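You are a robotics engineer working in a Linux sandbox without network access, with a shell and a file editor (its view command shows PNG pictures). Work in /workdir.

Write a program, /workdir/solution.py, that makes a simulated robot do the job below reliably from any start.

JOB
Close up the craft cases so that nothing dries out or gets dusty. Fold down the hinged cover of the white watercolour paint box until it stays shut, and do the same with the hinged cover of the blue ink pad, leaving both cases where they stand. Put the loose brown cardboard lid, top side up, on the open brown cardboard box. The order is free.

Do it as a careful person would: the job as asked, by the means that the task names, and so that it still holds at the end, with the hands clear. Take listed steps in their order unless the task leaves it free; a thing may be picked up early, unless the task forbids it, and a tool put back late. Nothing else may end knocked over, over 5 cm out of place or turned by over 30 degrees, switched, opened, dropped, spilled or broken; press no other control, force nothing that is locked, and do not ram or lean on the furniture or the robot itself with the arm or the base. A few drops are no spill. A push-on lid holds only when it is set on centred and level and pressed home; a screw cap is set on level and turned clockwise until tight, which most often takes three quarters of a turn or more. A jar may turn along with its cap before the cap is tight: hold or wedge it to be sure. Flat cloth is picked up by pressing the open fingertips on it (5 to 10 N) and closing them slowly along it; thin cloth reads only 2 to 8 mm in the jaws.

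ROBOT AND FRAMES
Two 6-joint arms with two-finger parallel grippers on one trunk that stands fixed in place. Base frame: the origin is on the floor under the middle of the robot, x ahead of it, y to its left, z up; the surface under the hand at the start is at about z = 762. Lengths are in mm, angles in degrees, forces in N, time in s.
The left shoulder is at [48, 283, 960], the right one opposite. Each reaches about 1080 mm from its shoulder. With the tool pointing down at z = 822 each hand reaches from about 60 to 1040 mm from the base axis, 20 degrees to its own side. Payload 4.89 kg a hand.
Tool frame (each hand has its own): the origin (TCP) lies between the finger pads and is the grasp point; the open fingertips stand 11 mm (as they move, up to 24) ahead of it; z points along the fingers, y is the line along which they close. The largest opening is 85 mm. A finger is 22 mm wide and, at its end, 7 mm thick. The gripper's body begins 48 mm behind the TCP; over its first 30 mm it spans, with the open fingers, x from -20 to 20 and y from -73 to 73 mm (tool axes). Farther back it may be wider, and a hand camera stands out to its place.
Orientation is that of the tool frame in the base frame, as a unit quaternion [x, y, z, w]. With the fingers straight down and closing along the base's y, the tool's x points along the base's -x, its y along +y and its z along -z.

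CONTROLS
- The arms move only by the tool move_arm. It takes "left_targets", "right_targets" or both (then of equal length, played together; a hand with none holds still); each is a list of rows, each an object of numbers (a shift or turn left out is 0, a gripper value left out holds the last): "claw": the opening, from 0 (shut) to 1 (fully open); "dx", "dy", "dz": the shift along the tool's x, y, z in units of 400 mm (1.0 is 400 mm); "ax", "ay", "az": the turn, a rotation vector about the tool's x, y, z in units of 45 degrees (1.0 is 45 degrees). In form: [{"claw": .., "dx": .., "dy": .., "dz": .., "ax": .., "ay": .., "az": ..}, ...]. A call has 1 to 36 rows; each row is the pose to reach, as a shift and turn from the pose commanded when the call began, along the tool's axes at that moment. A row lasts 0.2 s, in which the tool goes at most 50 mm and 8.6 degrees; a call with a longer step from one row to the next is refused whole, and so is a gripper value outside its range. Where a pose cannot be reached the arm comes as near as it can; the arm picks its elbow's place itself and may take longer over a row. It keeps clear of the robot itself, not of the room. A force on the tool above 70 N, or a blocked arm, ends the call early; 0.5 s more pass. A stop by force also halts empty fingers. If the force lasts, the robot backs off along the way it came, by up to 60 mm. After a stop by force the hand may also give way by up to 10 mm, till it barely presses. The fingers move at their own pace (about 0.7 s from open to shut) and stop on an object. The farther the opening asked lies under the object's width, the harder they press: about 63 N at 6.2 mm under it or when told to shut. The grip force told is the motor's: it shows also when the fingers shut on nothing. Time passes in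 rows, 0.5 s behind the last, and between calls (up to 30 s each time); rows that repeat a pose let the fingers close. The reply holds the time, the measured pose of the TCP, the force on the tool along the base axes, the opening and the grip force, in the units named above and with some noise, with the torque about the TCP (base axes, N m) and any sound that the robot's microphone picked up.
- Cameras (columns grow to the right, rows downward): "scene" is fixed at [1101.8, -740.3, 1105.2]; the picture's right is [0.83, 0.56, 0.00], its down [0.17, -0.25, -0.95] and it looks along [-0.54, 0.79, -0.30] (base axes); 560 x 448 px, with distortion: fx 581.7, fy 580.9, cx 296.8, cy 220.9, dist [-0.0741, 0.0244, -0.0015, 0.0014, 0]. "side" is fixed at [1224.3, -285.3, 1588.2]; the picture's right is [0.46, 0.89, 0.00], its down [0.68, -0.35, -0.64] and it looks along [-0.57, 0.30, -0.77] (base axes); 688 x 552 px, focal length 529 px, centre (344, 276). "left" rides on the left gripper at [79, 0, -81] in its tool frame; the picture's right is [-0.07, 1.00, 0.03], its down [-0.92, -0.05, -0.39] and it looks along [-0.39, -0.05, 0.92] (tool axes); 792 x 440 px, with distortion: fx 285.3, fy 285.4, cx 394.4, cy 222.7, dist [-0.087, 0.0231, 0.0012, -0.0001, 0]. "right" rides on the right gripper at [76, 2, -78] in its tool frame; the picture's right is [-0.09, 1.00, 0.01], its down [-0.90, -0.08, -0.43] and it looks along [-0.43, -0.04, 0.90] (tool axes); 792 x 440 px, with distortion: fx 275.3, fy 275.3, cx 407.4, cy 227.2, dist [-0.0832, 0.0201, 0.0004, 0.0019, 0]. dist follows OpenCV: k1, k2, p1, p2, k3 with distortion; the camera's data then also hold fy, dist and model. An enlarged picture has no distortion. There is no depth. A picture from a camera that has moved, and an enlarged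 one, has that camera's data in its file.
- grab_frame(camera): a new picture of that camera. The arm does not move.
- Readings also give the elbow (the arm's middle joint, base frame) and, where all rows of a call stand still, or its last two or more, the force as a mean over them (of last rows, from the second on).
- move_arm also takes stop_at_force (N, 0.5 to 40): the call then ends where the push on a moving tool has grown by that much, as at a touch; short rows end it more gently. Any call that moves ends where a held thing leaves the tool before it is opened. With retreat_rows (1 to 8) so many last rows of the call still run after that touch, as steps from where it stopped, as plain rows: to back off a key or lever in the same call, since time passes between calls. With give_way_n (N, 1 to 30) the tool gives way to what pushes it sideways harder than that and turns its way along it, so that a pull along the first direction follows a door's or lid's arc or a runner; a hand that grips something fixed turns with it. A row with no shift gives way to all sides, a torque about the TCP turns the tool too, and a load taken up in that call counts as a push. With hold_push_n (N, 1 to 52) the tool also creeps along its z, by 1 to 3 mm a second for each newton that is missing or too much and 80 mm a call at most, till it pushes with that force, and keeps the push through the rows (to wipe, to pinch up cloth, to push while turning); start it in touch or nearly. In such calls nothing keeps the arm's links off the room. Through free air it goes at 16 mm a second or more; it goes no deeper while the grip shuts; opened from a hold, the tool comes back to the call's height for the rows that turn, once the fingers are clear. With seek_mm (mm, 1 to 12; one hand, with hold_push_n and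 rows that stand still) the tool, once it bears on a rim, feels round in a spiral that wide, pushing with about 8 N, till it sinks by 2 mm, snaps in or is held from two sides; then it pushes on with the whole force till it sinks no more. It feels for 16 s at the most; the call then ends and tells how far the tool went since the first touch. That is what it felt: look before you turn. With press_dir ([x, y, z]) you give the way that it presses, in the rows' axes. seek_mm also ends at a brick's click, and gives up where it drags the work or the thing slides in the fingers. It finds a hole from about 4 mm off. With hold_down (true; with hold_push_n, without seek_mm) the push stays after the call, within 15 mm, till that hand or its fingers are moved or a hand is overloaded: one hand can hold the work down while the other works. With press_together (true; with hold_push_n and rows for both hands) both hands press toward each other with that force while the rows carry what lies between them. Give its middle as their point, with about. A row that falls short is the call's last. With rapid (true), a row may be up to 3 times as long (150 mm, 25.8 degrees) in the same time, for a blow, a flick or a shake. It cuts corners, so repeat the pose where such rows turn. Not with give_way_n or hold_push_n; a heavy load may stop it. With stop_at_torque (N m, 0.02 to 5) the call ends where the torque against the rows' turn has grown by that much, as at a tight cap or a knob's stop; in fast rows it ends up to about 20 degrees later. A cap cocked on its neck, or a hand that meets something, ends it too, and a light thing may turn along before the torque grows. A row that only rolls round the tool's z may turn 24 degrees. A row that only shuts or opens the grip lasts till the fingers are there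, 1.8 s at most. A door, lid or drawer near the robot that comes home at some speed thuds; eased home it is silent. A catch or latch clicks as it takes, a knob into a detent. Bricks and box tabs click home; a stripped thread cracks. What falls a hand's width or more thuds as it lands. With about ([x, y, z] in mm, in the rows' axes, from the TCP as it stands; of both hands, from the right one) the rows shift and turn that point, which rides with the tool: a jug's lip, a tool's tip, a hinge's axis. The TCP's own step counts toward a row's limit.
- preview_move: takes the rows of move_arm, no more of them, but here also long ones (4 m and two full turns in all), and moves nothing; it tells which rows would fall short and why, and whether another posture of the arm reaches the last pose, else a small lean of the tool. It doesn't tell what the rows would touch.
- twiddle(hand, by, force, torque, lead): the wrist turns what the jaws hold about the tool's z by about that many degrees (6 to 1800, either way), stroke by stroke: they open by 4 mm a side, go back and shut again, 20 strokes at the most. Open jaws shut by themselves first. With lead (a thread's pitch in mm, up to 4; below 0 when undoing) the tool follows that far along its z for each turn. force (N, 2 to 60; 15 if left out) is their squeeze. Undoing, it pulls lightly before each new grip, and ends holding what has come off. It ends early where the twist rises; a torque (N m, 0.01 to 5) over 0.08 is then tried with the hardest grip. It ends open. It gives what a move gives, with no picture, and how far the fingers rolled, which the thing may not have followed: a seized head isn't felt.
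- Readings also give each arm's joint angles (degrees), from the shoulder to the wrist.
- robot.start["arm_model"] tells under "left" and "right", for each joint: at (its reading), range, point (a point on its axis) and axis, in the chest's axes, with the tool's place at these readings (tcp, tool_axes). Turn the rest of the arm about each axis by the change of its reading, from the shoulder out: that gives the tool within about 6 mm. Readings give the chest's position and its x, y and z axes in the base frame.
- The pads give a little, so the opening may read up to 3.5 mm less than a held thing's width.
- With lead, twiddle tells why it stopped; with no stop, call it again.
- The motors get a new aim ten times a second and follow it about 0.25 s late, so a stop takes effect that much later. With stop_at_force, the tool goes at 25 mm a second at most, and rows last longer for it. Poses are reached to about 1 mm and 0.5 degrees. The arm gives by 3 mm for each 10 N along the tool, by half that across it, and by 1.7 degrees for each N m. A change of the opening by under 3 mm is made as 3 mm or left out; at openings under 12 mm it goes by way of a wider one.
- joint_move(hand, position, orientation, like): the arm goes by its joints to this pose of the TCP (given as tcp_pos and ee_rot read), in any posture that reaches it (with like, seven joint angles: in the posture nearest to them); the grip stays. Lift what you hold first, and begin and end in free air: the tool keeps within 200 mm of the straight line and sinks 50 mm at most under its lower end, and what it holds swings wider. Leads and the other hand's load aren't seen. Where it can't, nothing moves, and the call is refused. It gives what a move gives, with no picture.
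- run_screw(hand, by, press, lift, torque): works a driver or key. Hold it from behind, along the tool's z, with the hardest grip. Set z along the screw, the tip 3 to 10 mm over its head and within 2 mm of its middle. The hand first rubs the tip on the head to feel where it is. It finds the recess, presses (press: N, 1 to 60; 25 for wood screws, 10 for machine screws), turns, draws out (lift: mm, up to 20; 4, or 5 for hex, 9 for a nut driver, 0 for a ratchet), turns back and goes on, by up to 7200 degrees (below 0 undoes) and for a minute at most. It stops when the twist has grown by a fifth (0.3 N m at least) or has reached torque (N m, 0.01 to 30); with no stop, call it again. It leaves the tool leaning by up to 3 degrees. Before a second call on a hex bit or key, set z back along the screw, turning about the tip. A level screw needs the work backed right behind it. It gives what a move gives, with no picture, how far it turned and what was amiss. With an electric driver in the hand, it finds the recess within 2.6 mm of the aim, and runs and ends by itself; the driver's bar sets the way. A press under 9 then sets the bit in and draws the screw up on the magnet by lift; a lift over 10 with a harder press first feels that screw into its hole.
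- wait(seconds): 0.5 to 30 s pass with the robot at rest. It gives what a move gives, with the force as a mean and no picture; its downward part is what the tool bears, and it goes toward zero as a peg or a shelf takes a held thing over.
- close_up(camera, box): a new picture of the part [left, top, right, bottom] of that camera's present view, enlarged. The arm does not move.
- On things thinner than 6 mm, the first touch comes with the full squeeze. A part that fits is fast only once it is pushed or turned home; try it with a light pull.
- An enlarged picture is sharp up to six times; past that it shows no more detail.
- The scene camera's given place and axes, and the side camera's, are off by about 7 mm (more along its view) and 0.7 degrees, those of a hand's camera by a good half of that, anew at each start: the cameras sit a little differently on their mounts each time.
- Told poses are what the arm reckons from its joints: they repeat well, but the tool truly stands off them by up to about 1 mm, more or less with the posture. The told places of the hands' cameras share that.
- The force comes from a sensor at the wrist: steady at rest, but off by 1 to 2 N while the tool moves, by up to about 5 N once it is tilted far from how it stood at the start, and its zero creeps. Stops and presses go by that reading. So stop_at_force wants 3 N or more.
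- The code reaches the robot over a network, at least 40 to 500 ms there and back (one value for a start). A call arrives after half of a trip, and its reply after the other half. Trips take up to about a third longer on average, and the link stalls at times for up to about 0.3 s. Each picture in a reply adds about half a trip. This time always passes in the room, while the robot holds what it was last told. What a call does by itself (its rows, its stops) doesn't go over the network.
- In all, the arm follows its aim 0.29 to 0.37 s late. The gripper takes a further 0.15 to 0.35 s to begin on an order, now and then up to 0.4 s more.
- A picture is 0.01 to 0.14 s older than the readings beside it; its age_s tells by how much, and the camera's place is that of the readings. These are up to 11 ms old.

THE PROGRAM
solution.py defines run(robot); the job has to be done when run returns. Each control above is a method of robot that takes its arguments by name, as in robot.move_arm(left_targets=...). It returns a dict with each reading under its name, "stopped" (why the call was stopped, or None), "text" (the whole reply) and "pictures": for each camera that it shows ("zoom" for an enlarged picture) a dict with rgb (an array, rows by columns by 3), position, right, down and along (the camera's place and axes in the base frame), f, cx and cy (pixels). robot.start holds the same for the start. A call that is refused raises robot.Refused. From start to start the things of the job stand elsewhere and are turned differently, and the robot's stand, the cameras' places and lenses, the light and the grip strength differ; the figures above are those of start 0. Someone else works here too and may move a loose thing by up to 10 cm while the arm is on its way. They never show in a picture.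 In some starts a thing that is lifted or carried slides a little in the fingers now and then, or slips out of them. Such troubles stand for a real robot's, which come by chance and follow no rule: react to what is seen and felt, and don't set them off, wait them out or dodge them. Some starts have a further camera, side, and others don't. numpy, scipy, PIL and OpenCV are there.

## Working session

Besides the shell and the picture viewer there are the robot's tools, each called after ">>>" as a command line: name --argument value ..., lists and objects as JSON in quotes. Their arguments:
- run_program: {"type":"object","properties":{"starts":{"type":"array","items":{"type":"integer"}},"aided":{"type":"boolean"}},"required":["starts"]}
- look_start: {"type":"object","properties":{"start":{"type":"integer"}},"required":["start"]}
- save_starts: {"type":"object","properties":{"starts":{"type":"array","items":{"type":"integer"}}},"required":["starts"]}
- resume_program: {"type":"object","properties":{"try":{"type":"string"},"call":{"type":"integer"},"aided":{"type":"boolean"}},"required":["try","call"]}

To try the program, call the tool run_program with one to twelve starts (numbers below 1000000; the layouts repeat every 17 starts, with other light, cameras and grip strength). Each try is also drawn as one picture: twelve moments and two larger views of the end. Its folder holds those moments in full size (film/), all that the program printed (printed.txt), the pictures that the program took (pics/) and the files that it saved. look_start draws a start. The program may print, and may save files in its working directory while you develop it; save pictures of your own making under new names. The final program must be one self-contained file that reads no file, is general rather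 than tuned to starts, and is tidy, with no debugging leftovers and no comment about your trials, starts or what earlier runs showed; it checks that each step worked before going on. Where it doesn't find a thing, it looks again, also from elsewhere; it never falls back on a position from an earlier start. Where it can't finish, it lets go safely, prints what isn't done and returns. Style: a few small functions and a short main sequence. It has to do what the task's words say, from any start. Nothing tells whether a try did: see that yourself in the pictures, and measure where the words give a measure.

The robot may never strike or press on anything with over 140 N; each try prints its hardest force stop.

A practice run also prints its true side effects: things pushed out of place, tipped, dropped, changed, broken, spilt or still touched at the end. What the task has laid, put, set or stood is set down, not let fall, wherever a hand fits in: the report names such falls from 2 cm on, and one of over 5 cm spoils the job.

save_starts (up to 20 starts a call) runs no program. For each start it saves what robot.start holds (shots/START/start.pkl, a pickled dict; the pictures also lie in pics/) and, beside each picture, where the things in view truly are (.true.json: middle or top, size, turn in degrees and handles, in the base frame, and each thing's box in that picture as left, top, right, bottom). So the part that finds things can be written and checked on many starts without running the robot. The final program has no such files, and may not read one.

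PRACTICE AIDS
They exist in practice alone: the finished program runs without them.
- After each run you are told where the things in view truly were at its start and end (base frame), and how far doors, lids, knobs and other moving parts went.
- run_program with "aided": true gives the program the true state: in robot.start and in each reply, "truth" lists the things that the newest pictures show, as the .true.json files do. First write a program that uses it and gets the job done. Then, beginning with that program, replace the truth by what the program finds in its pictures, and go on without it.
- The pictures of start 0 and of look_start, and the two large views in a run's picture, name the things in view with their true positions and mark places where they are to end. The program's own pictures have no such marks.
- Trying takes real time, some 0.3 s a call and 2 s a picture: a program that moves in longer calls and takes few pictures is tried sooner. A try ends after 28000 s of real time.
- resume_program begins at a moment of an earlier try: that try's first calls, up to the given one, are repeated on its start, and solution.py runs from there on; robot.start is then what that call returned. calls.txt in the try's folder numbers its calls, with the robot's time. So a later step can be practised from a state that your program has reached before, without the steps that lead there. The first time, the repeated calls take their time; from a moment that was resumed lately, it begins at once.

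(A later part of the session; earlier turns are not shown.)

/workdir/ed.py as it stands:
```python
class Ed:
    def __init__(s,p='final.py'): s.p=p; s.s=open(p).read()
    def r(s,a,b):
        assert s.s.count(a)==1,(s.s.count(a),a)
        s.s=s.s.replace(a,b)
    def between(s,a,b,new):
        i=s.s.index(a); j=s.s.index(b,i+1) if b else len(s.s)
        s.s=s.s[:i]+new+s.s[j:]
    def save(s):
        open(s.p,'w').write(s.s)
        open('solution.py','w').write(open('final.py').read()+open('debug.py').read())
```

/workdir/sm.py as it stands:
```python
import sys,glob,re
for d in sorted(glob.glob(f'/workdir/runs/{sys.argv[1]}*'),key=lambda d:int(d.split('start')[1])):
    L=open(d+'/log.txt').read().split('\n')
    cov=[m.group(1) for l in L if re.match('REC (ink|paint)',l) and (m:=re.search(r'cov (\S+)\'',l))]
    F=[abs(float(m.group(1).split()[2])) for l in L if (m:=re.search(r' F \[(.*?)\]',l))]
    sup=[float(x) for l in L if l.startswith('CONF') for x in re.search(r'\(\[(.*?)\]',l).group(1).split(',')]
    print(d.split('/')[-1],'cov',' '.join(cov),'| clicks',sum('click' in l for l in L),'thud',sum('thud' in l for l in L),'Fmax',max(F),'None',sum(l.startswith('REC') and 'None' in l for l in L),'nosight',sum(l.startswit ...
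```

>>> run_program --starts '[1,2,4,8,9,10,11,12,13,14,15,16]'

```text
start 1: the program crashed; ended at 3 s after 2 calls; force stops 0; side effects: none; picture: runs/023_start1/film.png
truly, at the start (base frame, mm): gift box lid middle [810.0, 596.0, 776.0], turned -128.0 degrees; gift box middle [714.0, 382.0, 788.0], turned -125.0 degrees; ink pad lid middle [873.0, -247.0, 811.0], turned to 100.2 degrees (shut 0.0, open 180.0); paint box lid middle [846.0, 1.0, 808.0], turned to 100.4 degrees (shut 0.0, open 180.0); ink pad middle [826.0, -252.0, 775.0], turned -85.0 degrees; paint box middle [803.0, -3.0, 774.0], turned -85.0 degrees
truly, at the end (base frame, mm): gift box lid middle [810.0, 596.0, 776.0], turned -128.0 degrees; gift box middle [714.0, 382.0, 788.0], turned -125.0 degrees; ink pad lid middle [873.0, -247.0, 811.0], turned to 100.2 degrees (shut 0.0, open 180.0); paint box lid middle [846.0, 1.0, 808.0], turned to 100.4 degrees (shut 0.0, open 180.0)
truly, parts that move: ink pad lid turns from 0 (shut) to 180 (open) degrees: 100.2 at the start, 100.2 to 100.2 on the way, 100.2 at the end; paint box lid turns from 0 (shut) to 180 (open) degrees: 100.4 at the start, 100.4 to 100.4 on the way, 100.4 at the end
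Traceback (most recent call last):
  File "solution.py", line 683, in run
    try: _run(robot)
         ~~~~^^^^^^^
  File "solution.py", line 636, in run
    views = survey(hands, LOOKOUTS[0])
  File "solution.py", line 429, in survey
    for x, y in lookouts:
        ^^^^
TypeError: cannot unpack non-iterable int object

start 2: the program crashed; ended at 4 s after 2 calls; force stops 0; side effects: none; picture: runs/023_start2/film.png
truly, at the start (base frame, mm): gift box lid middle [704.0, 306.0, 777.0], turned -85.0 degrees; gift box middle [647.0, -20.0, 789.0], turned -177.0 degrees; ink pad lid middle [851.0, -276.0, 812.0], turned to 100.2 degrees (shut 0.0, open 180.0); paint box lid middle [823.0, -27.0, 806.0], turned to 100.2 degrees (shut 0.0, open 180.0); ink pad middle [804.0, -280.0, 776.0], turned -85.0 degrees; paint box middle [783.0, -30.0, 774.0], turned -85.0 degrees
truly, at the end (base frame, mm): gift box lid middle [704.0, 306.0, 777.0], turned -85.0 degrees; gift box middle [647.0, -20.0, 789.0], turned -177.0 degrees; ink pad lid middle [851.0, -276.0, 812.0], turned to 100.2 degrees (shut 0.0, open 180.0); paint box lid middle [823.0, -27.0, 806.0], turned to 100.2 degrees (shut 0.0, open 180.0)
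truly, parts that move: ink pad lid turns from 0 (shut) to 180 (open) degrees: 100.2 at the start, 100.2 to 100.2 on the way, 100.2 at the end; paint box lid turns from 0 (shut) to 180 (open) degrees: 100.2 at the start, 100.2 to 100.2 on the way, 100.2 at the end
Traceback (most recent call last):
  File "solution.py", line 683, in run
    try: _run(robot)
         ~~~~^^^^^^^
  File "solution.py", line 636, in run
    views = survey(hands, LOOKOUTS[0])
  File "solution.py", line 429, in survey
    for x, y in lookouts:
        ^^^^
TypeError: cannot unpack non-iterable int object

start 4: the program crashed; ended at 4 s after 2 calls; force stops 0; side effects: none; picture: runs/023_start4/film.png
truly, at the start (base frame, mm): gift box lid middle [802.0, 303.0, 764.0], turned 9.0 degrees; gift box middle [780.0, 129.0, 776.0], turned -160.0 degrees; ink pad lid middle [813.0, -334.0, 799.0], turned to 100.2 degrees (shut 0.0, open 180.0); paint box lid middle [819.0, -84.0, 798.0], turned to 101.2 degrees (shut 0.0, open 180.0); ink pad middle [766.0, -333.0, 763.0], turned -91.0 degrees; paint box middle [772.0, -83.0, 762.0], turned -91.0 degrees; pen cap middle [904.0, 270.0, 762.0], turned -172.0 degrees; felt pen middle [897.0, 323.0, 762.0], turned -172.0 degrees
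truly, at the end (base frame, mm): gift box lid middle [802.0, 303.0, 764.0], turned 9.0 degrees; gift box middle [780.0, 129.0, 776.0], turned -160.0 degrees; ink pad lid middle [813.0, -334.0, 799.0], turned to 100.2 degrees (shut 0.0, open 180.0); paint box lid middle [819.0, -84.0, 798.0], turned to 101.2 degrees (shut 0.0, open 180.0); ink pad middle [766.0, -333.0, 763.0], turned -91.0 degrees
truly, parts that move: ink pad lid turns from 0 (shut) to 180 (open) degrees: 100.2 at the start, 100.2 to 100.2 on the way, 100.2 at the end; paint box lid turns from 0 (shut) to 180 (open) degrees: 101.2 at the start, 101.2 to 101.2 on the way, 101.2 at the end
Traceback (most recent call last):
  File "solution.py", line 683, in run
    try: _run(robot)
         ~~~~^^^^^^^
  File "solution.py", line 636, in run
    views = survey(hands, LOOKOUTS[0])
  File "solution.py", line 429, in survey
    for x, y in lookouts:
        ^^^^
TypeError: cannot unpack non-iterable int object

start 8: the program crashed; ended at 4 s after 2 calls; force stops 0; side effects: none; picture: runs/023_start8/film.png
truly, at the start (base frame, mm): gift box lid middle [814.0, 330.0, 766.0], turned 23.0 degrees; gift box middle [749.0, 430.0, 778.0], turned -178.0 degrees; ink pad lid middle [885.0, -237.0, 801.0], turned to 100.2 degrees (shut 0.0, open 180.0); paint box lid middle [862.0, 12.0, 798.0], turned to 100.4 degrees (shut 0.0, open 180.0); pen cap middle [915.0, 372.0, 764.0], turned -167.0 degrees; ink pad middle [839.0, -241.0, 765.0], turned -85.0 degrees; felt pen middle [902.0, 425.0, 764.0], turned -167.0 degrees; paint box middle [819.0, 8.0, 764.0], turned -85.0 degrees
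truly, at the end (base frame, mm): gift box lid middle [814.0, 330.0, 766.0], turned 23.0 degrees; gift box middle [749.0, 430.0, 778.0], turned -178.0 degrees; ink pad lid middle [885.0, -237.0, 801.0], turned to 100.2 degrees (shut 0.0, open 180.0); paint box lid middle [862.0, 12.0, 798.0], turned to 100.4 degrees (shut 0.0, open 180.0)
truly, parts that move: ink pad lid turns from 0 (shut) to 180 (open) degrees: 100.2 at the start, 100.2 to 100.2 on the way, 100.2 at the end; paint box lid turns from 0 (shut) to 180 (open) degrees: 100.4 at the start, 100.4 to 100.4 on the way, 100.4 at the end
Traceback (most recent call last):
  File "solution.py", line 683, in run
    try: _run(robot)
         ~~~~^^^^^^^
  File "solution.py", line 636, in run
    views = survey(hands, LOOKOUTS[0])
  File "solution.py", line 429, in survey
    for x, y in lookouts:
        ^^^^
TypeError: cannot unpack non-iterable int object

start 9: the program crashed; ended at 4 s after 2 calls; force stops 0; side effects: none; picture: runs/023_start9/film.png
truly, at the start (base frame, mm): gift box lid middle [733.0, 422.0, 768.0], turned 2.0 degrees; gift box middle [804.0, 106.0, 780.0], turned -16.0 degrees; ink pad lid middle [775.0, -387.0, 803.0], turned to 100.2 degrees (shut 0.0, open 180.0); paint box lid middle [792.0, -138.0, 800.0], turned to 100.5 degrees (shut 0.0, open 180.0); ink pad middle [729.0, -383.0, 767.0], turned -94.0 degrees; paper circle middle [870.0, -545.0, 760.0], its own corners [[852.0, -524.0, 760.0], [849.0, -562.0, 760.0], [887.0, -565.0, 760.0], [890.0, -527.0, 760.0]], 100% lying open; glue cap middle [941.0, -470.0, 834.0], turned -94.0 degrees; glue stick middle [941.0, -470.0, 803.0], turned -94.0 degrees; paper slip middle [850.0, -664.0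, 760.0], its own corners [[814.0, -611.0, 760.0], [813.0, -716.0, 760.0], [887.0, -717.0, 760.0], [888.0, -612.0, 760.0]], 100% lying open; glue stick knob middle [941.0, -470.0, 766.0], turned to -0.0 degrees (shut 0.0, open 360.0); paint box middle [748.0, -134.0, 766.0], turned -94.0 degrees
truly, at the end (base frame, mm): gift box lid middle [733.0, 422.0, 768.0], turned 2.0 degrees; gift box middle [804.0, 106.0, 780.0], turned -16.0 degrees; ink pad lid middle [775.0, -387.0, 803.0], turned to 100.2 degrees (shut 0.0, open 180.0); paint box lid middle [792.0, -138.0, 800.0], turned to 100.5 degrees (shut 0.0, open 180.0); ink pad middle [729.0, -383.0, 767.0], turned -94.0 degrees
truly, parts that move: ink pad lid turns from 0 (shut) to 180 (open) degrees: 100.2 at the start, 100.2 to 100.2 on the way, 100.2 at the end; paint box lid turns from 0 (shut) to 180 (open) degrees: 100.5 at the start, 100.5 to 100.5 on the way, 100.5 at the end; glue stick knob turns from 0 (shut) to 360 (open) degrees: -0 at the start, -0 to -0 on the way, -0 at the end
Traceback (most recent call last):
  File "solution.py", line 683, in run
    try: _run(robot)
         ~~~~^^^^^^^
  File "solution.py", line 636, in run
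    views = survey(hands, LOOKOUTS[0])
  File "solution.py", line 429, in survey
    for x, y in lookouts:
        ^^^^
TypeError: cannot unpack non-iterable int object

start 10: the program crashed; ended at 5 s after 2 calls; force stops 0; side effects: none; picture: runs/023_start10/film.png
truly, at the start (base frame, mm): gift box lid middle [721.0, 344.0, 774.0], turned -67.0 degrees; gift box middle [735.0, 178.0, 786.0], turned -104.0 degrees; ink pad lid middle [793.0, -358.0, 809.0], turned to 100.2 degrees (shut 0.0, open 180.0); paint box lid middle [812.0, -108.0, 804.0], turned to 100.2 degrees (shut 0.0, open 180.0); ink pad middle [747.0, -353.0, 773.0], turned -96.0 degrees; paper circle middle [884.0, -518.0, 766.0], its own corners [[867.0, -497.0, 766.0], [863.0, -535.0, 766.0], [901.0, -538.0, 766.0], [904.0, -501.0, 766.0]], 100% lying open; glue cap middle [956.0, -445.0, 840.0], turned -96.0 degrees; glue stick middle [956.0, -445.0, 809.0], turned -96.0 degrees; paper slip middle [862.0, -636.0, 766.0], its own corners [[826.0, -582.0, 766.0], [823.0, -687.0, 766.0], [897.0, -690.0, 766.0], [900.0, -585.0, 766.0]], 100% lying open; glue stick knob middle [956.0, -445.0, 772.0], turned to -0.0 degrees (shut 0.0, open 360.0); paint box middle [772.0, -104.0, 771.0], turned -96.0 degrees; wooden disc middle [824.0, -760.0, 769.0], turned -84.0 degrees; mixing dish middle [949.0, -675.0, 777.0], turned -130.0 degrees
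truly, at the end (base frame, mm): gift box lid middle [721.0, 344.0, 774.0], turned -67.0 degrees; gift box middle [735.0, 178.0, 786.0], turned -104.0 degrees; ink pad lid middle [793.0, -358.0, 809.0], turned to 100.2 degrees (shut 0.0, open 180.0); paint box lid middle [812.0, -108.0, 804.0], turned to 100.2 degrees (shut 0.0, open 180.0); ink pad middle [747.0, -353.0, 773.0], turned -96.0 degrees
truly, parts that move: ink pad lid turns from 0 (shut) to 180 (open) degrees: 100.2 at the start, 100.2 to 100.2 on the way, 100.2 at the end; paint box lid turns from 0 (shut) to 180 (open) degrees: 100.2 at the start, 100.2 to 100.2 on the way, 100.2 at the end; glue stick knob turns from 0 (shut) to 360 (open) degrees: -0 at the start, -0 to -0 on the way, -0 at the end
Traceback (most recent call last):
  File "solution.py", line 683, in run
    try: _run(robot)
         ~~~~^^^^^^^
  File "solution.py", line 636, in run
    views = survey(hands, LOOKOUTS[0])
  File "solution.py", line 429, in survey
    for x, y in lookouts:
        ^^^^
TypeError: cannot unpack non-iterable int object

start 11: the program crashed; ended at 5 s after 2 calls; force stops 0; side effects: none; picture: runs/023_start11/film.png
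truly, at the start (base frame, mm): gift box lid middle [690.0, 427.0, 773.0], turned 103.0 degrees; gift box middle [677.0, 197.0, 785.0], turned 57.0 degrees; ink pad lid middle [895.0, -242.0, 808.0], turned to 100.2 degrees (shut 0.0, open 180.0); paint box lid middle [865.0, 7.0, 805.0], turned to 100.5 degrees (shut 0.0, open 180.0); ink pad middle [848.0, -247.0, 772.0], turned -84.0 degrees; paint box middle [821.0, 2.0, 770.0], turned -84.0 degrees; pen cap middle [906.0, 369.0, 771.0], turned -165.0 degrees; felt pen middle [892.0, 421.0, 771.0], turned -165.0 degrees; glue cap middle [1073.0, -293.0, 839.0], turned -84.0 degrees; paper circle middle [1017.0, -379.0, 765.0], its own corners [[996.0, -362.0, 765.0], [1000.0, -400.0, 765.0], [1038.0, -396.0, 765.0], [1033.0, -358.0, 765.0]], 100% lying open; glue stick middle [1073.0, -293.0, 808.0], turned -84.0 degrees; glue stick knob middle [1073.0, -293.0, 771.0], turned to -0.0 degrees (shut 0.0, open 360.0); paper strip middle [1056.0, 279.0, 765.0], its own corners [[1189.0, 342.0, 766.0], [914.0, 241.0, 766.0], [923.0, 216.0, 765.0], [1198.0, 317.0, 766.0]], 100% lying open; paper strip middle [1058.0, 261.0, 766.0], its own corners [[1198.0, 307.0, 766.0], [911.0, 238.0, 766.0], [918.0, 212.0, 767.0], [1207.0, 281.0, 765.0]], 100% lying open
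truly, at the end (base frame, mm): gift box lid middle [690.0, 427.0, 773.0], turned 103.0 degrees; gift box middle [677.0, 197.0, 785.0], turned 57.0 degrees; ink pad lid middle [895.0, -242.0, 808.0], turned to 100.2 degrees (shut 0.0, open 180.0); paint box lid middle [865.0, 7.0, 805.0], turned to 100.5 degrees (shut 0.0, open 180.0)
truly, parts that move: ink pad lid turns from 0 (shut) to 180 (open) degrees: 100.2 at the start, 100.2 to 100.2 on the way, 100.2 at the end; paint box lid turns from 0 (shut) to 180 (open) degrees: 100.5 at the start, 100.5 to 100.5 on the way, 100.5 at the end; glue stick knob turns from 0 (shut) to 360 (open) degrees: -0 at the start, -0 to -0 on the way, -0 at the end
Traceback (most recent call last):
  File "solution.py", line 683, in run
    try: _run(robot)
         ~~~~^^^^^^^
  File "solution.py", line 636, in run
    views = survey(hands, LOOKOUTS[0])
  File "solution.py", line 429, in survey
    for x, y in lookouts:
        ^^^^
TypeError: cannot unpack non-iterable int object

start 12: the program crashed; ended at 4 s after 2 calls; force stops 0; side effects: none; picture: runs/023_start12/film.png
truly, at the start (base frame, mm): gift box lid middle [699.0, 158.0, 764.0], turned 152.0 degrees; gift box middle [612.0, -79.0, 776.0], turned 27.0 degrees; ink pad lid middle [773.0, -371.0, 799.0], turned to 100.2 degrees (shut 0.0, open 180.0); paint box lid middle [780.0, -121.0, 795.0], turned to 100.3 degrees (shut 0.0, open 180.0); ink pad middle [727.0, -369.0, 763.0], turned -93.0 degrees; paint box middle [738.0, -119.0, 762.0], turned -93.0 degrees; glue cap middle [941.0, -448.0, 830.0], turned -93.0 degrees; paper circle middle [873.0, -525.0, 756.0], its own corners [[855.0, -506.0, 756.0], [853.0, -544.0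, 756.0], [891.0, -545.0, 756.0], [893.0, -507.0, 756.0]], 100% lying open
truly, at the end (base frame, mm): gift box lid middle [699.0, 158.0, 764.0], turned 152.0 degrees; gift box middle [612.0, -79.0, 776.0], turned 27.0 degrees; ink pad lid middle [773.0, -371.0, 799.0], turned to 100.2 degrees (shut 0.0, open 180.0); paint box lid middle [780.0, -121.0, 795.0], turned to 100.3 degrees (shut 0.0, open 180.0); ink pad middle [727.0, -369.0, 763.0], turned -93.0 degrees
truly, parts that move: ink pad lid turns from 0 (shut) to 180 (open) degrees: 100.2 at the start, 100.2 to 100.2 on the way, 100.2 at the end; paint box lid turns from 0 (shut) to 180 (open) degrees: 100.3 at the start, 100.3 to 100.3 on the way, 100.3 at the end
Traceback (most recent call last):
  File "solution.py", line 683, in run
    try: _run(robot)
         ~~~~^^^^^^^
  File "solution.py", line 636, in run
    views = survey(hands, LOOKOUTS[0])
  File "solution.py", line 429, in survey
    for x, y in lookouts:
        ^^^^
TypeError: cannot unpack non-iterable int object

start 13: the program crashed; ended at 5 s after 2 calls; force stops 0; side effects: none; picture: runs/023_start13/film.png
truly, at the start (base frame, mm): gift box lid middle [749.0, 541.0, 761.0], turned -47.0 degrees; gift box middle [751.0, 304.0, 773.0], turned 52.0 degrees; ink pad lid middle [853.0, -276.0, 796.0], turned to 100.2 degrees (shut 0.0, open 180.0); paint box lid middle [844.0, -26.0, 792.0], turned to 100.2 degrees (shut 0.0, open 180.0); ink pad middle [806.0, -277.0, 760.0], turned -89.0 degrees; paint box middle [803.0, -27.0, 759.0], turned -89.0 degrees
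truly, at the end (base frame, mm): gift box lid middle [749.0, 541.0, 761.0], turned -47.0 degrees; gift box middle [751.0, 304.0, 773.0], turned 52.0 degrees; ink pad lid middle [853.0, -276.0, 796.0], turned to 100.2 degrees (shut 0.0, open 180.0); paint box lid middle [844.0, -26.0, 792.0], turned to 100.2 degrees (shut 0.0, open 180.0)
truly, parts that move: ink pad lid turns from 0 (shut) to 180 (open) degrees: 100.2 at the start, 100.2 to 100.2 on the way, 100.2 at the end; paint box lid turns from 0 (shut) to 180 (open) degrees: 100.2 at the start, 100.2 to 100.2 on the way, 100.2 at the end
Traceback (most recent call last):
  File "solution.py", line 683, in run
    try: _run(robot)
         ~~~~^^^^^^^
  File "solution.py", line 636, in run
    views = survey(hands, LOOKOUTS[0])
  File "solution.py", line 429, in survey
    for x, y in lookouts:
        ^^^^
TypeError: cannot unpack non-iterable int object

start 14: the program crashed; ended at 4 s after 2 calls; force stops 0; side effects: none; picture: runs/023_start14/film.png
truly, at the start (base frame, mm): gift box lid middle [640.0, 603.0, 763.0], turned -117.0 degrees; gift box middle [551.0, 238.0, 775.0], turned -166.0 degrees; ink pad lid middle [794.0, -195.0, 798.0], turned to 100.2 degrees (shut 0.0, open 180.0); paint box lid middle [770.0, 54.0, 793.0], turned to 100.2 degrees (shut 0.0, open 180.0); ink pad middle [748.0, -198.0, 762.0], turned -86.0 degrees; pen cap middle [827.0, 415.0, 761.0], turned -167.0 degrees; felt pen middle [814.0, 467.0, 761.0], turned -167.0 degrees; paint box middle [729.0, 51.0, 760.0], turned -86.0 degrees; peg's sprung half middle [931.0, 474.0, 767.0], turned to -0.0 degrees (shut 0.0, open 14.0); clothes peg middle [929.0, 480.0, 760.0], turned -75.0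 degrees
truly, at the end (base frame, mm): gift box lid middle [640.0, 603.0, 763.0], turned -117.0 degrees; gift box middle [551.0, 238.0, 775.0], turned -166.0 degrees; ink pad lid middle [794.0, -195.0, 798.0], turned to 100.2 degrees (shut 0.0, open 180.0); paint box lid middle [770.0, 54.0, 793.0], turned to 100.2 degrees (shut 0.0, open 180.0); felt pen middle [814.0, 467.0, 761.0], turned -167.0 degrees
truly, parts that move: ink pad lid turns from 0 (shut) to 180 (open) degrees: 100.2 at the start, 100.2 to 100.2 on the way, 100.2 at the end; paint box lid turns from 0 (shut) to 180 (open) degrees: 100.2 at the start, 100.2 to 100.2 on the way, 100.2 at the end; peg's sprung half turns from 0 (shut) to 14 (open) degrees: -0 at the start, -0 to -0 on the way, -0 at the end
Traceback (most recent call last):
  File "solution.py", line 683, in run
    try: _run(robot)
         ~~~~^^^^^^^
  File "solution.py", line 636, in run
    views = survey(hands, LOOKOUTS[0])
  File "solution.py", line 429, in survey
    for x, y in lookouts:
        ^^^^
TypeError: cannot unpack non-iterable int object

start 15: the program crashed; ended at 4 s after 2 calls; force stops 0; side effects: none; picture: runs/023_start15/film.png
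truly, at the start (base frame, mm): gift box lid middle [793.0, 414.0, 777.0], turned 85.0 degrees; gift box middle [665.0, 72.0, 789.0], turned -62.0 degrees; ink pad lid middle [791.0, -345.0, 812.0], turned to 100.2 degrees (shut 0.0, open 180.0); paint box lid middle [800.0, -95.0, 808.0], turned to 100.3 degrees (shut 0.0, open 180.0); ink pad middle [745.0, -342.0, 776.0], turned -93.0 degrees; pen cap middle [900.0, 256.0, 775.0], turned -174.0 degrees; felt pen middle [894.0, 310.0, 775.0], turned -174.0 degrees; paint box middle [757.0, -93.0, 774.0], turned -93.0 degrees
truly, at the end (base frame, mm): gift box lid middle [793.0, 414.0, 777.0], turned 85.0 degrees; gift box middle [665.0, 72.0, 789.0], turned -62.0 degrees; ink pad lid middle [791.0, -345.0, 812.0], turned to 100.2 degrees (shut 0.0, open 180.0); paint box lid middle [800.0, -95.0, 808.0], turned to 100.3 degrees (shut 0.0, open 180.0); ink pad middle [745.0, -342.0, 776.0], turned -93.0 degrees
truly, parts that move: ink pad lid turns from 0 (shut) to 180 (open) degrees: 100.2 at the start, 100.2 to 100.2 on the way, 100.2 at the end; paint box lid turns from 0 (shut) to 180 (open) degrees: 100.3 at the start, 100.3 to 100.3 on the way, 100.3 at the end
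Traceback (most recent call last):
  File "solution.py", line 683, in run
    try: _run(robot)
         ~~~~^^^^^^^
  File "solution.py", line 636, in run
    views = survey(hands, LOOKOUTS[0])
  File "solution.py", line 429, in survey
    for x, y in lookouts:
        ^^^^
TypeError: cannot unpack non-iterable int object

start 16: the program crashed; ended at 4 s after 2 calls; force stops 0; side effects: none; picture: runs/023_start16/film.png
truly, at the start (base frame, mm): gift box lid middle [768.0, 294.0, 774.0], turned -52.0 degrees; gift box middle [715.0, 80.0, 786.0], turned 137.0 degrees; ink pad lid middle [740.0, -370.0, 809.0], turned to 100.2 degrees (shut 0.0, open 180.0); paint box lid middle [763.0, -121.0, 809.0], turned to 101.4 degrees (shut 0.0, open 180.0); ink pad middle [693.0, -366.0, 773.0], turned -95.0 degrees; paint box middle [716.0, -117.0, 772.0], turned -95.0 degrees
truly, at the end (base frame, mm): gift box lid middle [768.0, 294.0, 774.0], turned -52.0 degrees; gift box middle [715.0, 80.0, 786.0], turned 137.0 degrees; ink pad lid middle [740.0, -370.0, 809.0], turned to 100.2 degrees (shut 0.0, open 180.0); paint box lid middle [763.0, -121.0, 809.0], turned to 101.4 degrees (shut 0.0, open 180.0); ink pad middle [693.0, -366.0, 773.0], turned -95.0 degrees
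truly, parts that move: ink pad lid turns from 0 (shut) to 180 (open) degrees: 100.2 at the start, 100.2 to 100.2 on the way, 100.2 at the end; paint box lid turns from 0 (shut) to 180 (open) degrees: 101.4 at the start, 101.4 to 101.4 on the way, 101.4 at the end
Traceback (most recent call last):
  File "solution.py", line 683, in run
    try: _run(robot)
         ~~~~^^^^^^^
  File "solution.py", line 636, in run
    views = survey(hands, LOOKOUTS[0])
  File "solution.py", line 429, in survey
    for x, y in lookouts:
        ^^^^
TypeError: cannot unpack non-iterable int object
```

```bash
cd /workdir && python sm.py 023
```

```text
023_start1 cov  | clicks 0 thud 0 Fmax 0.4 None 0 nosight 0 lidREC 0 reach 0 minsup []
023_start2 cov  | clicks 0 thud 0 Fmax 0.2 None 0 nosight 0 lidREC 0 reach 0 minsup []
023_start4 cov  | clicks 0 thud 0 Fmax 0.2 None 0 nosight 0 lidREC 0 reach 0 minsup []
023_start8 cov  | clicks 0 thud 0 Fmax 0.3 None 0 nosight 0 lidREC 0 reach 0 minsup []
023_start9 cov  | clicks 0 thud 0 Fmax 0.5 None 0 nosight 0 lidREC 0 reach 0 minsup []
023_start10 cov  | clicks 0 thud 0 Fmax 0.9 None 0 nosight 0 lidREC 0 reach 0 minsup []
023_start11 cov  | clicks 0 thud 0 Fmax 1.5 None 0 nosight 0 lidREC 0 reach 0 minsup []
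023_start12 cov  | clicks 0 thud 0 Fmax 0.4 None 0 nosight 0 lidREC 0 reach 0 minsup []
023_start13 cov  | clicks 0 thud 0 Fmax 0.3 None 0 nosight 0 lidREC 0 reach 0 minsup []
023_start14 cov  | clicks 0 thud 0 Fmax 0.1 None 0 nosight 0 lidREC 0 reach 0 minsup []
023_start15 cov  | clicks 0 thud 0 Fmax 0.6 None 0 nosight 0 lidREC 0 reach 0 minsup []
023_start16 cov  | clicks 0 thud 0 Fmax 0.2 None 0 nosight 0 lidREC 0 reach 0 minsup []
```

```bash
cd /workdir && python - <<'EOF'
from ed import Ed
e=Ed(); e.r("LOOKOUTS[0]","LOOKOUTS"); e.save()
EOF
python -m pyflakes final.py 2>&1 | head; rm -rf runs/023_*
```

```text
python3.13: No module named pyflakes
```

>>> run_program --starts '[1,2,4,8]'

```text
start 1: the program ran to its end; ended at 333 s after 156 calls; force stops 0; side effects: none; picture: runs/024_start1/film.png
truly, at the start (base frame, mm): gift box lid middle [810.0, 596.0, 776.0], turned -128.0 degrees; gift box middle [714.0, 382.0, 788.0], turned -125.0 degrees; ink pad lid middle [873.0, -247.0, 811.0], turned to 100.2 degrees (shut 0.0, open 180.0); paint box lid middle [846.0, 1.0, 808.0], turned to 100.4 degrees (shut 0.0, open 180.0); ink pad middle [826.0, -252.0, 775.0], turned -85.0 degrees; paint box middle [803.0, -3.0, 774.0], turned -85.0 degrees
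truly, at the end (base frame, mm): gift box lid middle [718.0, 383.0, 804.0], turned -125.0 degrees; gift box middle [717.0, 383.0, 788.0], turned -125.0 degrees; ink pad lid middle [828.0, -252.0, 782.0], turned to -0.0 degrees (shut 0.0, open 180.0); paint box lid middle [803.0, -2.0, 782.0], turned to -0.0 degrees (shut 0.0, open 180.0)
truly, parts that move: ink pad lid turns from 0 (shut) to 180 (open) degrees: 100.2 at the start, -0 to 101.1 on the way, -0 at the end; paint box lid turns from 0 (shut) to 180 (open) degrees: 100.4 at the start, -0 to 101.6 on the way, -0 at the end; lamp head turns from -20 (shut) to 70 (open) degrees: 27.6 at the start, 27.6 to 27.6 on the way, 27.6 at the end; glue stick knob turns from 0 (shut) to 360 (open) degrees: -0 at the start, -0 to -0 on the way, -0 at the end; lamp switch turns from -12 (shut) to 12 (open) degrees: 12 at the start, 12 to 12 on the way, 12 at the end; peg's sprung half turns from 0 (shut) to 14 (open) degrees: -0 at the start, -0 to -0 on the way, -0 at the end; peg's sprung half turns from 0 (shut) to 14 (open) degrees: -0 at the start, -0 to -0 on the way, -0 at the end; peg's sprung half turns from 0 (shut) to 14 (open) degrees: -0 at the start, -0 to -0 on the way, -0 at the end
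Looking again: the cardboard lid is not where it was expected.

start 2: the program ran to its end; ended at 341 s after 142 calls; force stops 0; side effects: none; picture: runs/024_start2/film.png
truly, at the start (base frame, mm): gift box lid middle [704.0, 306.0, 777.0], turned -85.0 degrees; gift box middle [647.0, -20.0, 789.0], turned -177.0 degrees; ink pad lid middle [851.0, -276.0, 812.0], turned to 100.2 degrees (shut 0.0, open 180.0); paint box lid middle [823.0, -27.0, 806.0], turned to 100.2 degrees (shut 0.0, open 180.0); ink pad middle [804.0, -280.0, 776.0], turned -85.0 degrees; paint box middle [783.0, -30.0, 774.0], turned -85.0 degrees
truly, at the end (base frame, mm): gift box lid middle [651.0, -22.0, 805.0], turned 3.0 degrees; gift box middle [650.0, -22.0, 789.0], turned -177.0 degrees; ink pad lid middle [805.0, -279.0, 782.0], turned to -0.0 degrees (shut 0.0, open 180.0); paint box lid middle [783.0, -29.0, 781.0], turned to -0.0 degrees (shut 0.0, open 180.0)
truly, parts that move: ink pad lid turns from 0 (shut) to 180 (open) degrees: 100.2 at the start, -0 to 101.5 on the way, -0 at the end; paint box lid turns from 0 (shut) to 180 (open) degrees: 100.2 at the start, -0 to 102.3 on the way, -0 at the end; peg's sprung half turns from 0 (shut) to 14 (open) degrees: -0 at the start, -0 to -0 on the way, -0 at the end; glue stick knob turns from 0 (shut) to 360 (open) degrees: -0 at the start, -0 to -0 on the way, -0 at the end; peg's sprung half turns from 0 (shut) to 14 (open) degrees: -0 at the start, -0 to -0 on the way, -0 at the end; peg's sprung half turns from 0 (shut) to 14 (open) degrees: -0 at the start, -0 to -0 on the way, -0 at the end; lamp switch turns from -12 (shut) to 12 (open) degrees: 12 at the start, 12 to 12 on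 the way, 12 at the end

start 4: the program ran to its end; ended at 331 s after 140 calls; force stops 0; side effects: none; picture: runs/024_start4/film.png
truly, at the start (base frame, mm): gift box lid middle [802.0, 303.0, 764.0], turned 9.0 degrees; gift box middle [780.0, 129.0, 776.0], turned -160.0 degrees; ink pad lid middle [813.0, -334.0, 799.0], turned to 100.2 degrees (shut 0.0, open 180.0); paint box lid middle [819.0, -84.0, 798.0], turned to 101.2 degrees (shut 0.0, open 180.0); ink pad middle [766.0, -333.0, 763.0], turned -91.0 degrees; paint box middle [772.0, -83.0, 762.0], turned -91.0 degrees; pen cap middle [904.0, 270.0, 762.0], turned -172.0 degrees; felt pen middle [897.0, 323.0, 762.0], turned -172.0 degrees
truly, at the end (base frame, mm): gift box lid middle [784.0, 129.0, 792.0], turned 19.0 degrees; gift box middle [783.0, 129.0, 776.0], turned -161.0 degrees; ink pad lid middle [767.0, -332.0, 769.0], turned to -0.0 degrees (shut 0.0, open 180.0); paint box lid middle [772.0, -83.0, 770.0], turned to -0.0 degrees (shut 0.0, open 180.0); ink pad middle [768.0, -332.0, 763.0], turned -91.0 degrees
truly, parts that move: ink pad lid turns from 0 (shut) to 180 (open) degrees: 100.2 at the start, -0 to 101.7 on the way, -0 at the end; paint box lid turns from 0 (shut) to 180 (open) degrees: 101.2 at the start, -0 to 103.1 on the way, -0 at the end; lamp head turns from -20 (shut) to 70 (open) degrees: 27.6 at the start, 27.6 to 27.6 on the way, 27.6 at the end; glue stick knob turns from 0 (shut) to 360 (open) degrees: -0 at the start, -0 to -0 on the way, -0 at the end; peg's sprung half turns from 0 (shut) to 14 (open) degrees: -0 at the start, -0 to -0 on the way, -0 at the end; lamp switch turns from -12 (shut) to 12 (open) degrees: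 12 at the start, 12 to 12 on the way, 12 at the end; peg's sprung half turns from 0 (shut) to 14 (open) degrees: -0 at the start, -0 to -0 on the way, -0 at the end; peg's sprung half turns from 0 (shut) to 14 (open) degrees: -0 at the start, -0 to -0 on the way, -0 at the end

start 8: the program ran to its end; ended at 295 s after 135 calls; force stops 0; side effects: none; picture: runs/024_start8/film.png
truly, at the start (base frame, mm): gift box lid middle [814.0, 330.0, 766.0], turned 23.0 degrees; gift box middle [749.0, 430.0, 778.0], turned -178.0 degrees; ink pad lid middle [885.0, -237.0, 801.0], turned to 100.2 degrees (shut 0.0, open 180.0); paint box lid middle [862.0, 12.0, 798.0], turned to 100.4 degrees (shut 0.0, open 180.0); pen cap middle [915.0, 372.0, 764.0], turned -167.0 degrees; ink pad middle [839.0, -241.0, 765.0], turned -85.0 degrees; felt pen middle [902.0, 425.0, 764.0], turned -167.0 degrees; paint box middle [819.0, 8.0, 764.0], turned -85.0 degrees
truly, at the end (base frame, mm): gift box lid middle [752.0, 428.0, 794.0], turned 1.0 degrees; gift box middle [751.0, 428.0, 778.0], turned -179.0 degrees; ink pad lid middle [840.0, -240.0, 771.0], turned to -0.0 degrees (shut 0.0, open 180.0); paint box lid middle [819.0, 8.0, 771.0], turned to -0.0 degrees (shut 0.0, open 180.0)
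truly, parts that move: ink pad lid turns from 0 (shut) to 180 (open) degrees: 100.2 at the start, -0 to 101.1 on the way, -0 at the end; paint box lid turns from 0 (shut) to 180 (open) degrees: 100.4 at the start, -0 to 100.9 on the way, -0 at the end; lamp head turns from -20 (shut) to 70 (open) degrees: 27.6 at the start, 27.6 to 27.6 on the way, 27.6 at the end; glue stick knob turns from 0 (shut) to 360 (open) degrees: -0 at the start, -0 to -0 on the way, -0 at the end; peg's sprung half turns from 0 (shut) to 14 (open) degrees: -0 at the start, -0 to -0 on the way, -0 at the end; peg's sprung half turns from 0 (shut) to 14 (open) degrees: -0 at the start, -0 to -0 on the way, -0 at the end; peg's sprung half turns from 0 (shut) to 14 (open) degrees: -0 at the start, -0 to -0 on the way, -0 at the end; lamp switch turns from -12 (shut) to 12 (open) degrees: 12 at the start, 12 to 12 on the way, 12 at the end
```

```bash
cd /workdir && ls runs | tail -4; python sm.py 02[34]
```

```text
024_start1
024_start2
024_start4
024_start8
024_start1 cov 101.7 2.5 -0.5 100.8 3.6 0.2 | clicks 2 thud 0 Fmax 2.0 None 0 nosight 0 lidREC 3 reach 0 minsup [0.08, 0.66]
024_start2 cov 101.9 3.2 -1.2 100.6 3.7 0.1 | clicks 2 thud 0 Fmax 16.5 None 0 nosight 0 lidREC 2 reach 0 minsup [0.71, 0.73]
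024_start4 cov 101.7 4.3 -0.2 101.8 3.6 0.4 | clicks 2 thud 0 Fmax 39.5 None 0 nosight 0 lidREC 2 reach 0 minsup [0.63, 0.66]
024_start8 cov 101.8 3.7 -0.7 101.1 4.1 0.3 | clicks 2 thud 0 Fmax 2.7 None 0 nosight 0 lidREC 2 reach 0 minsup [0.63, 0.76]
```

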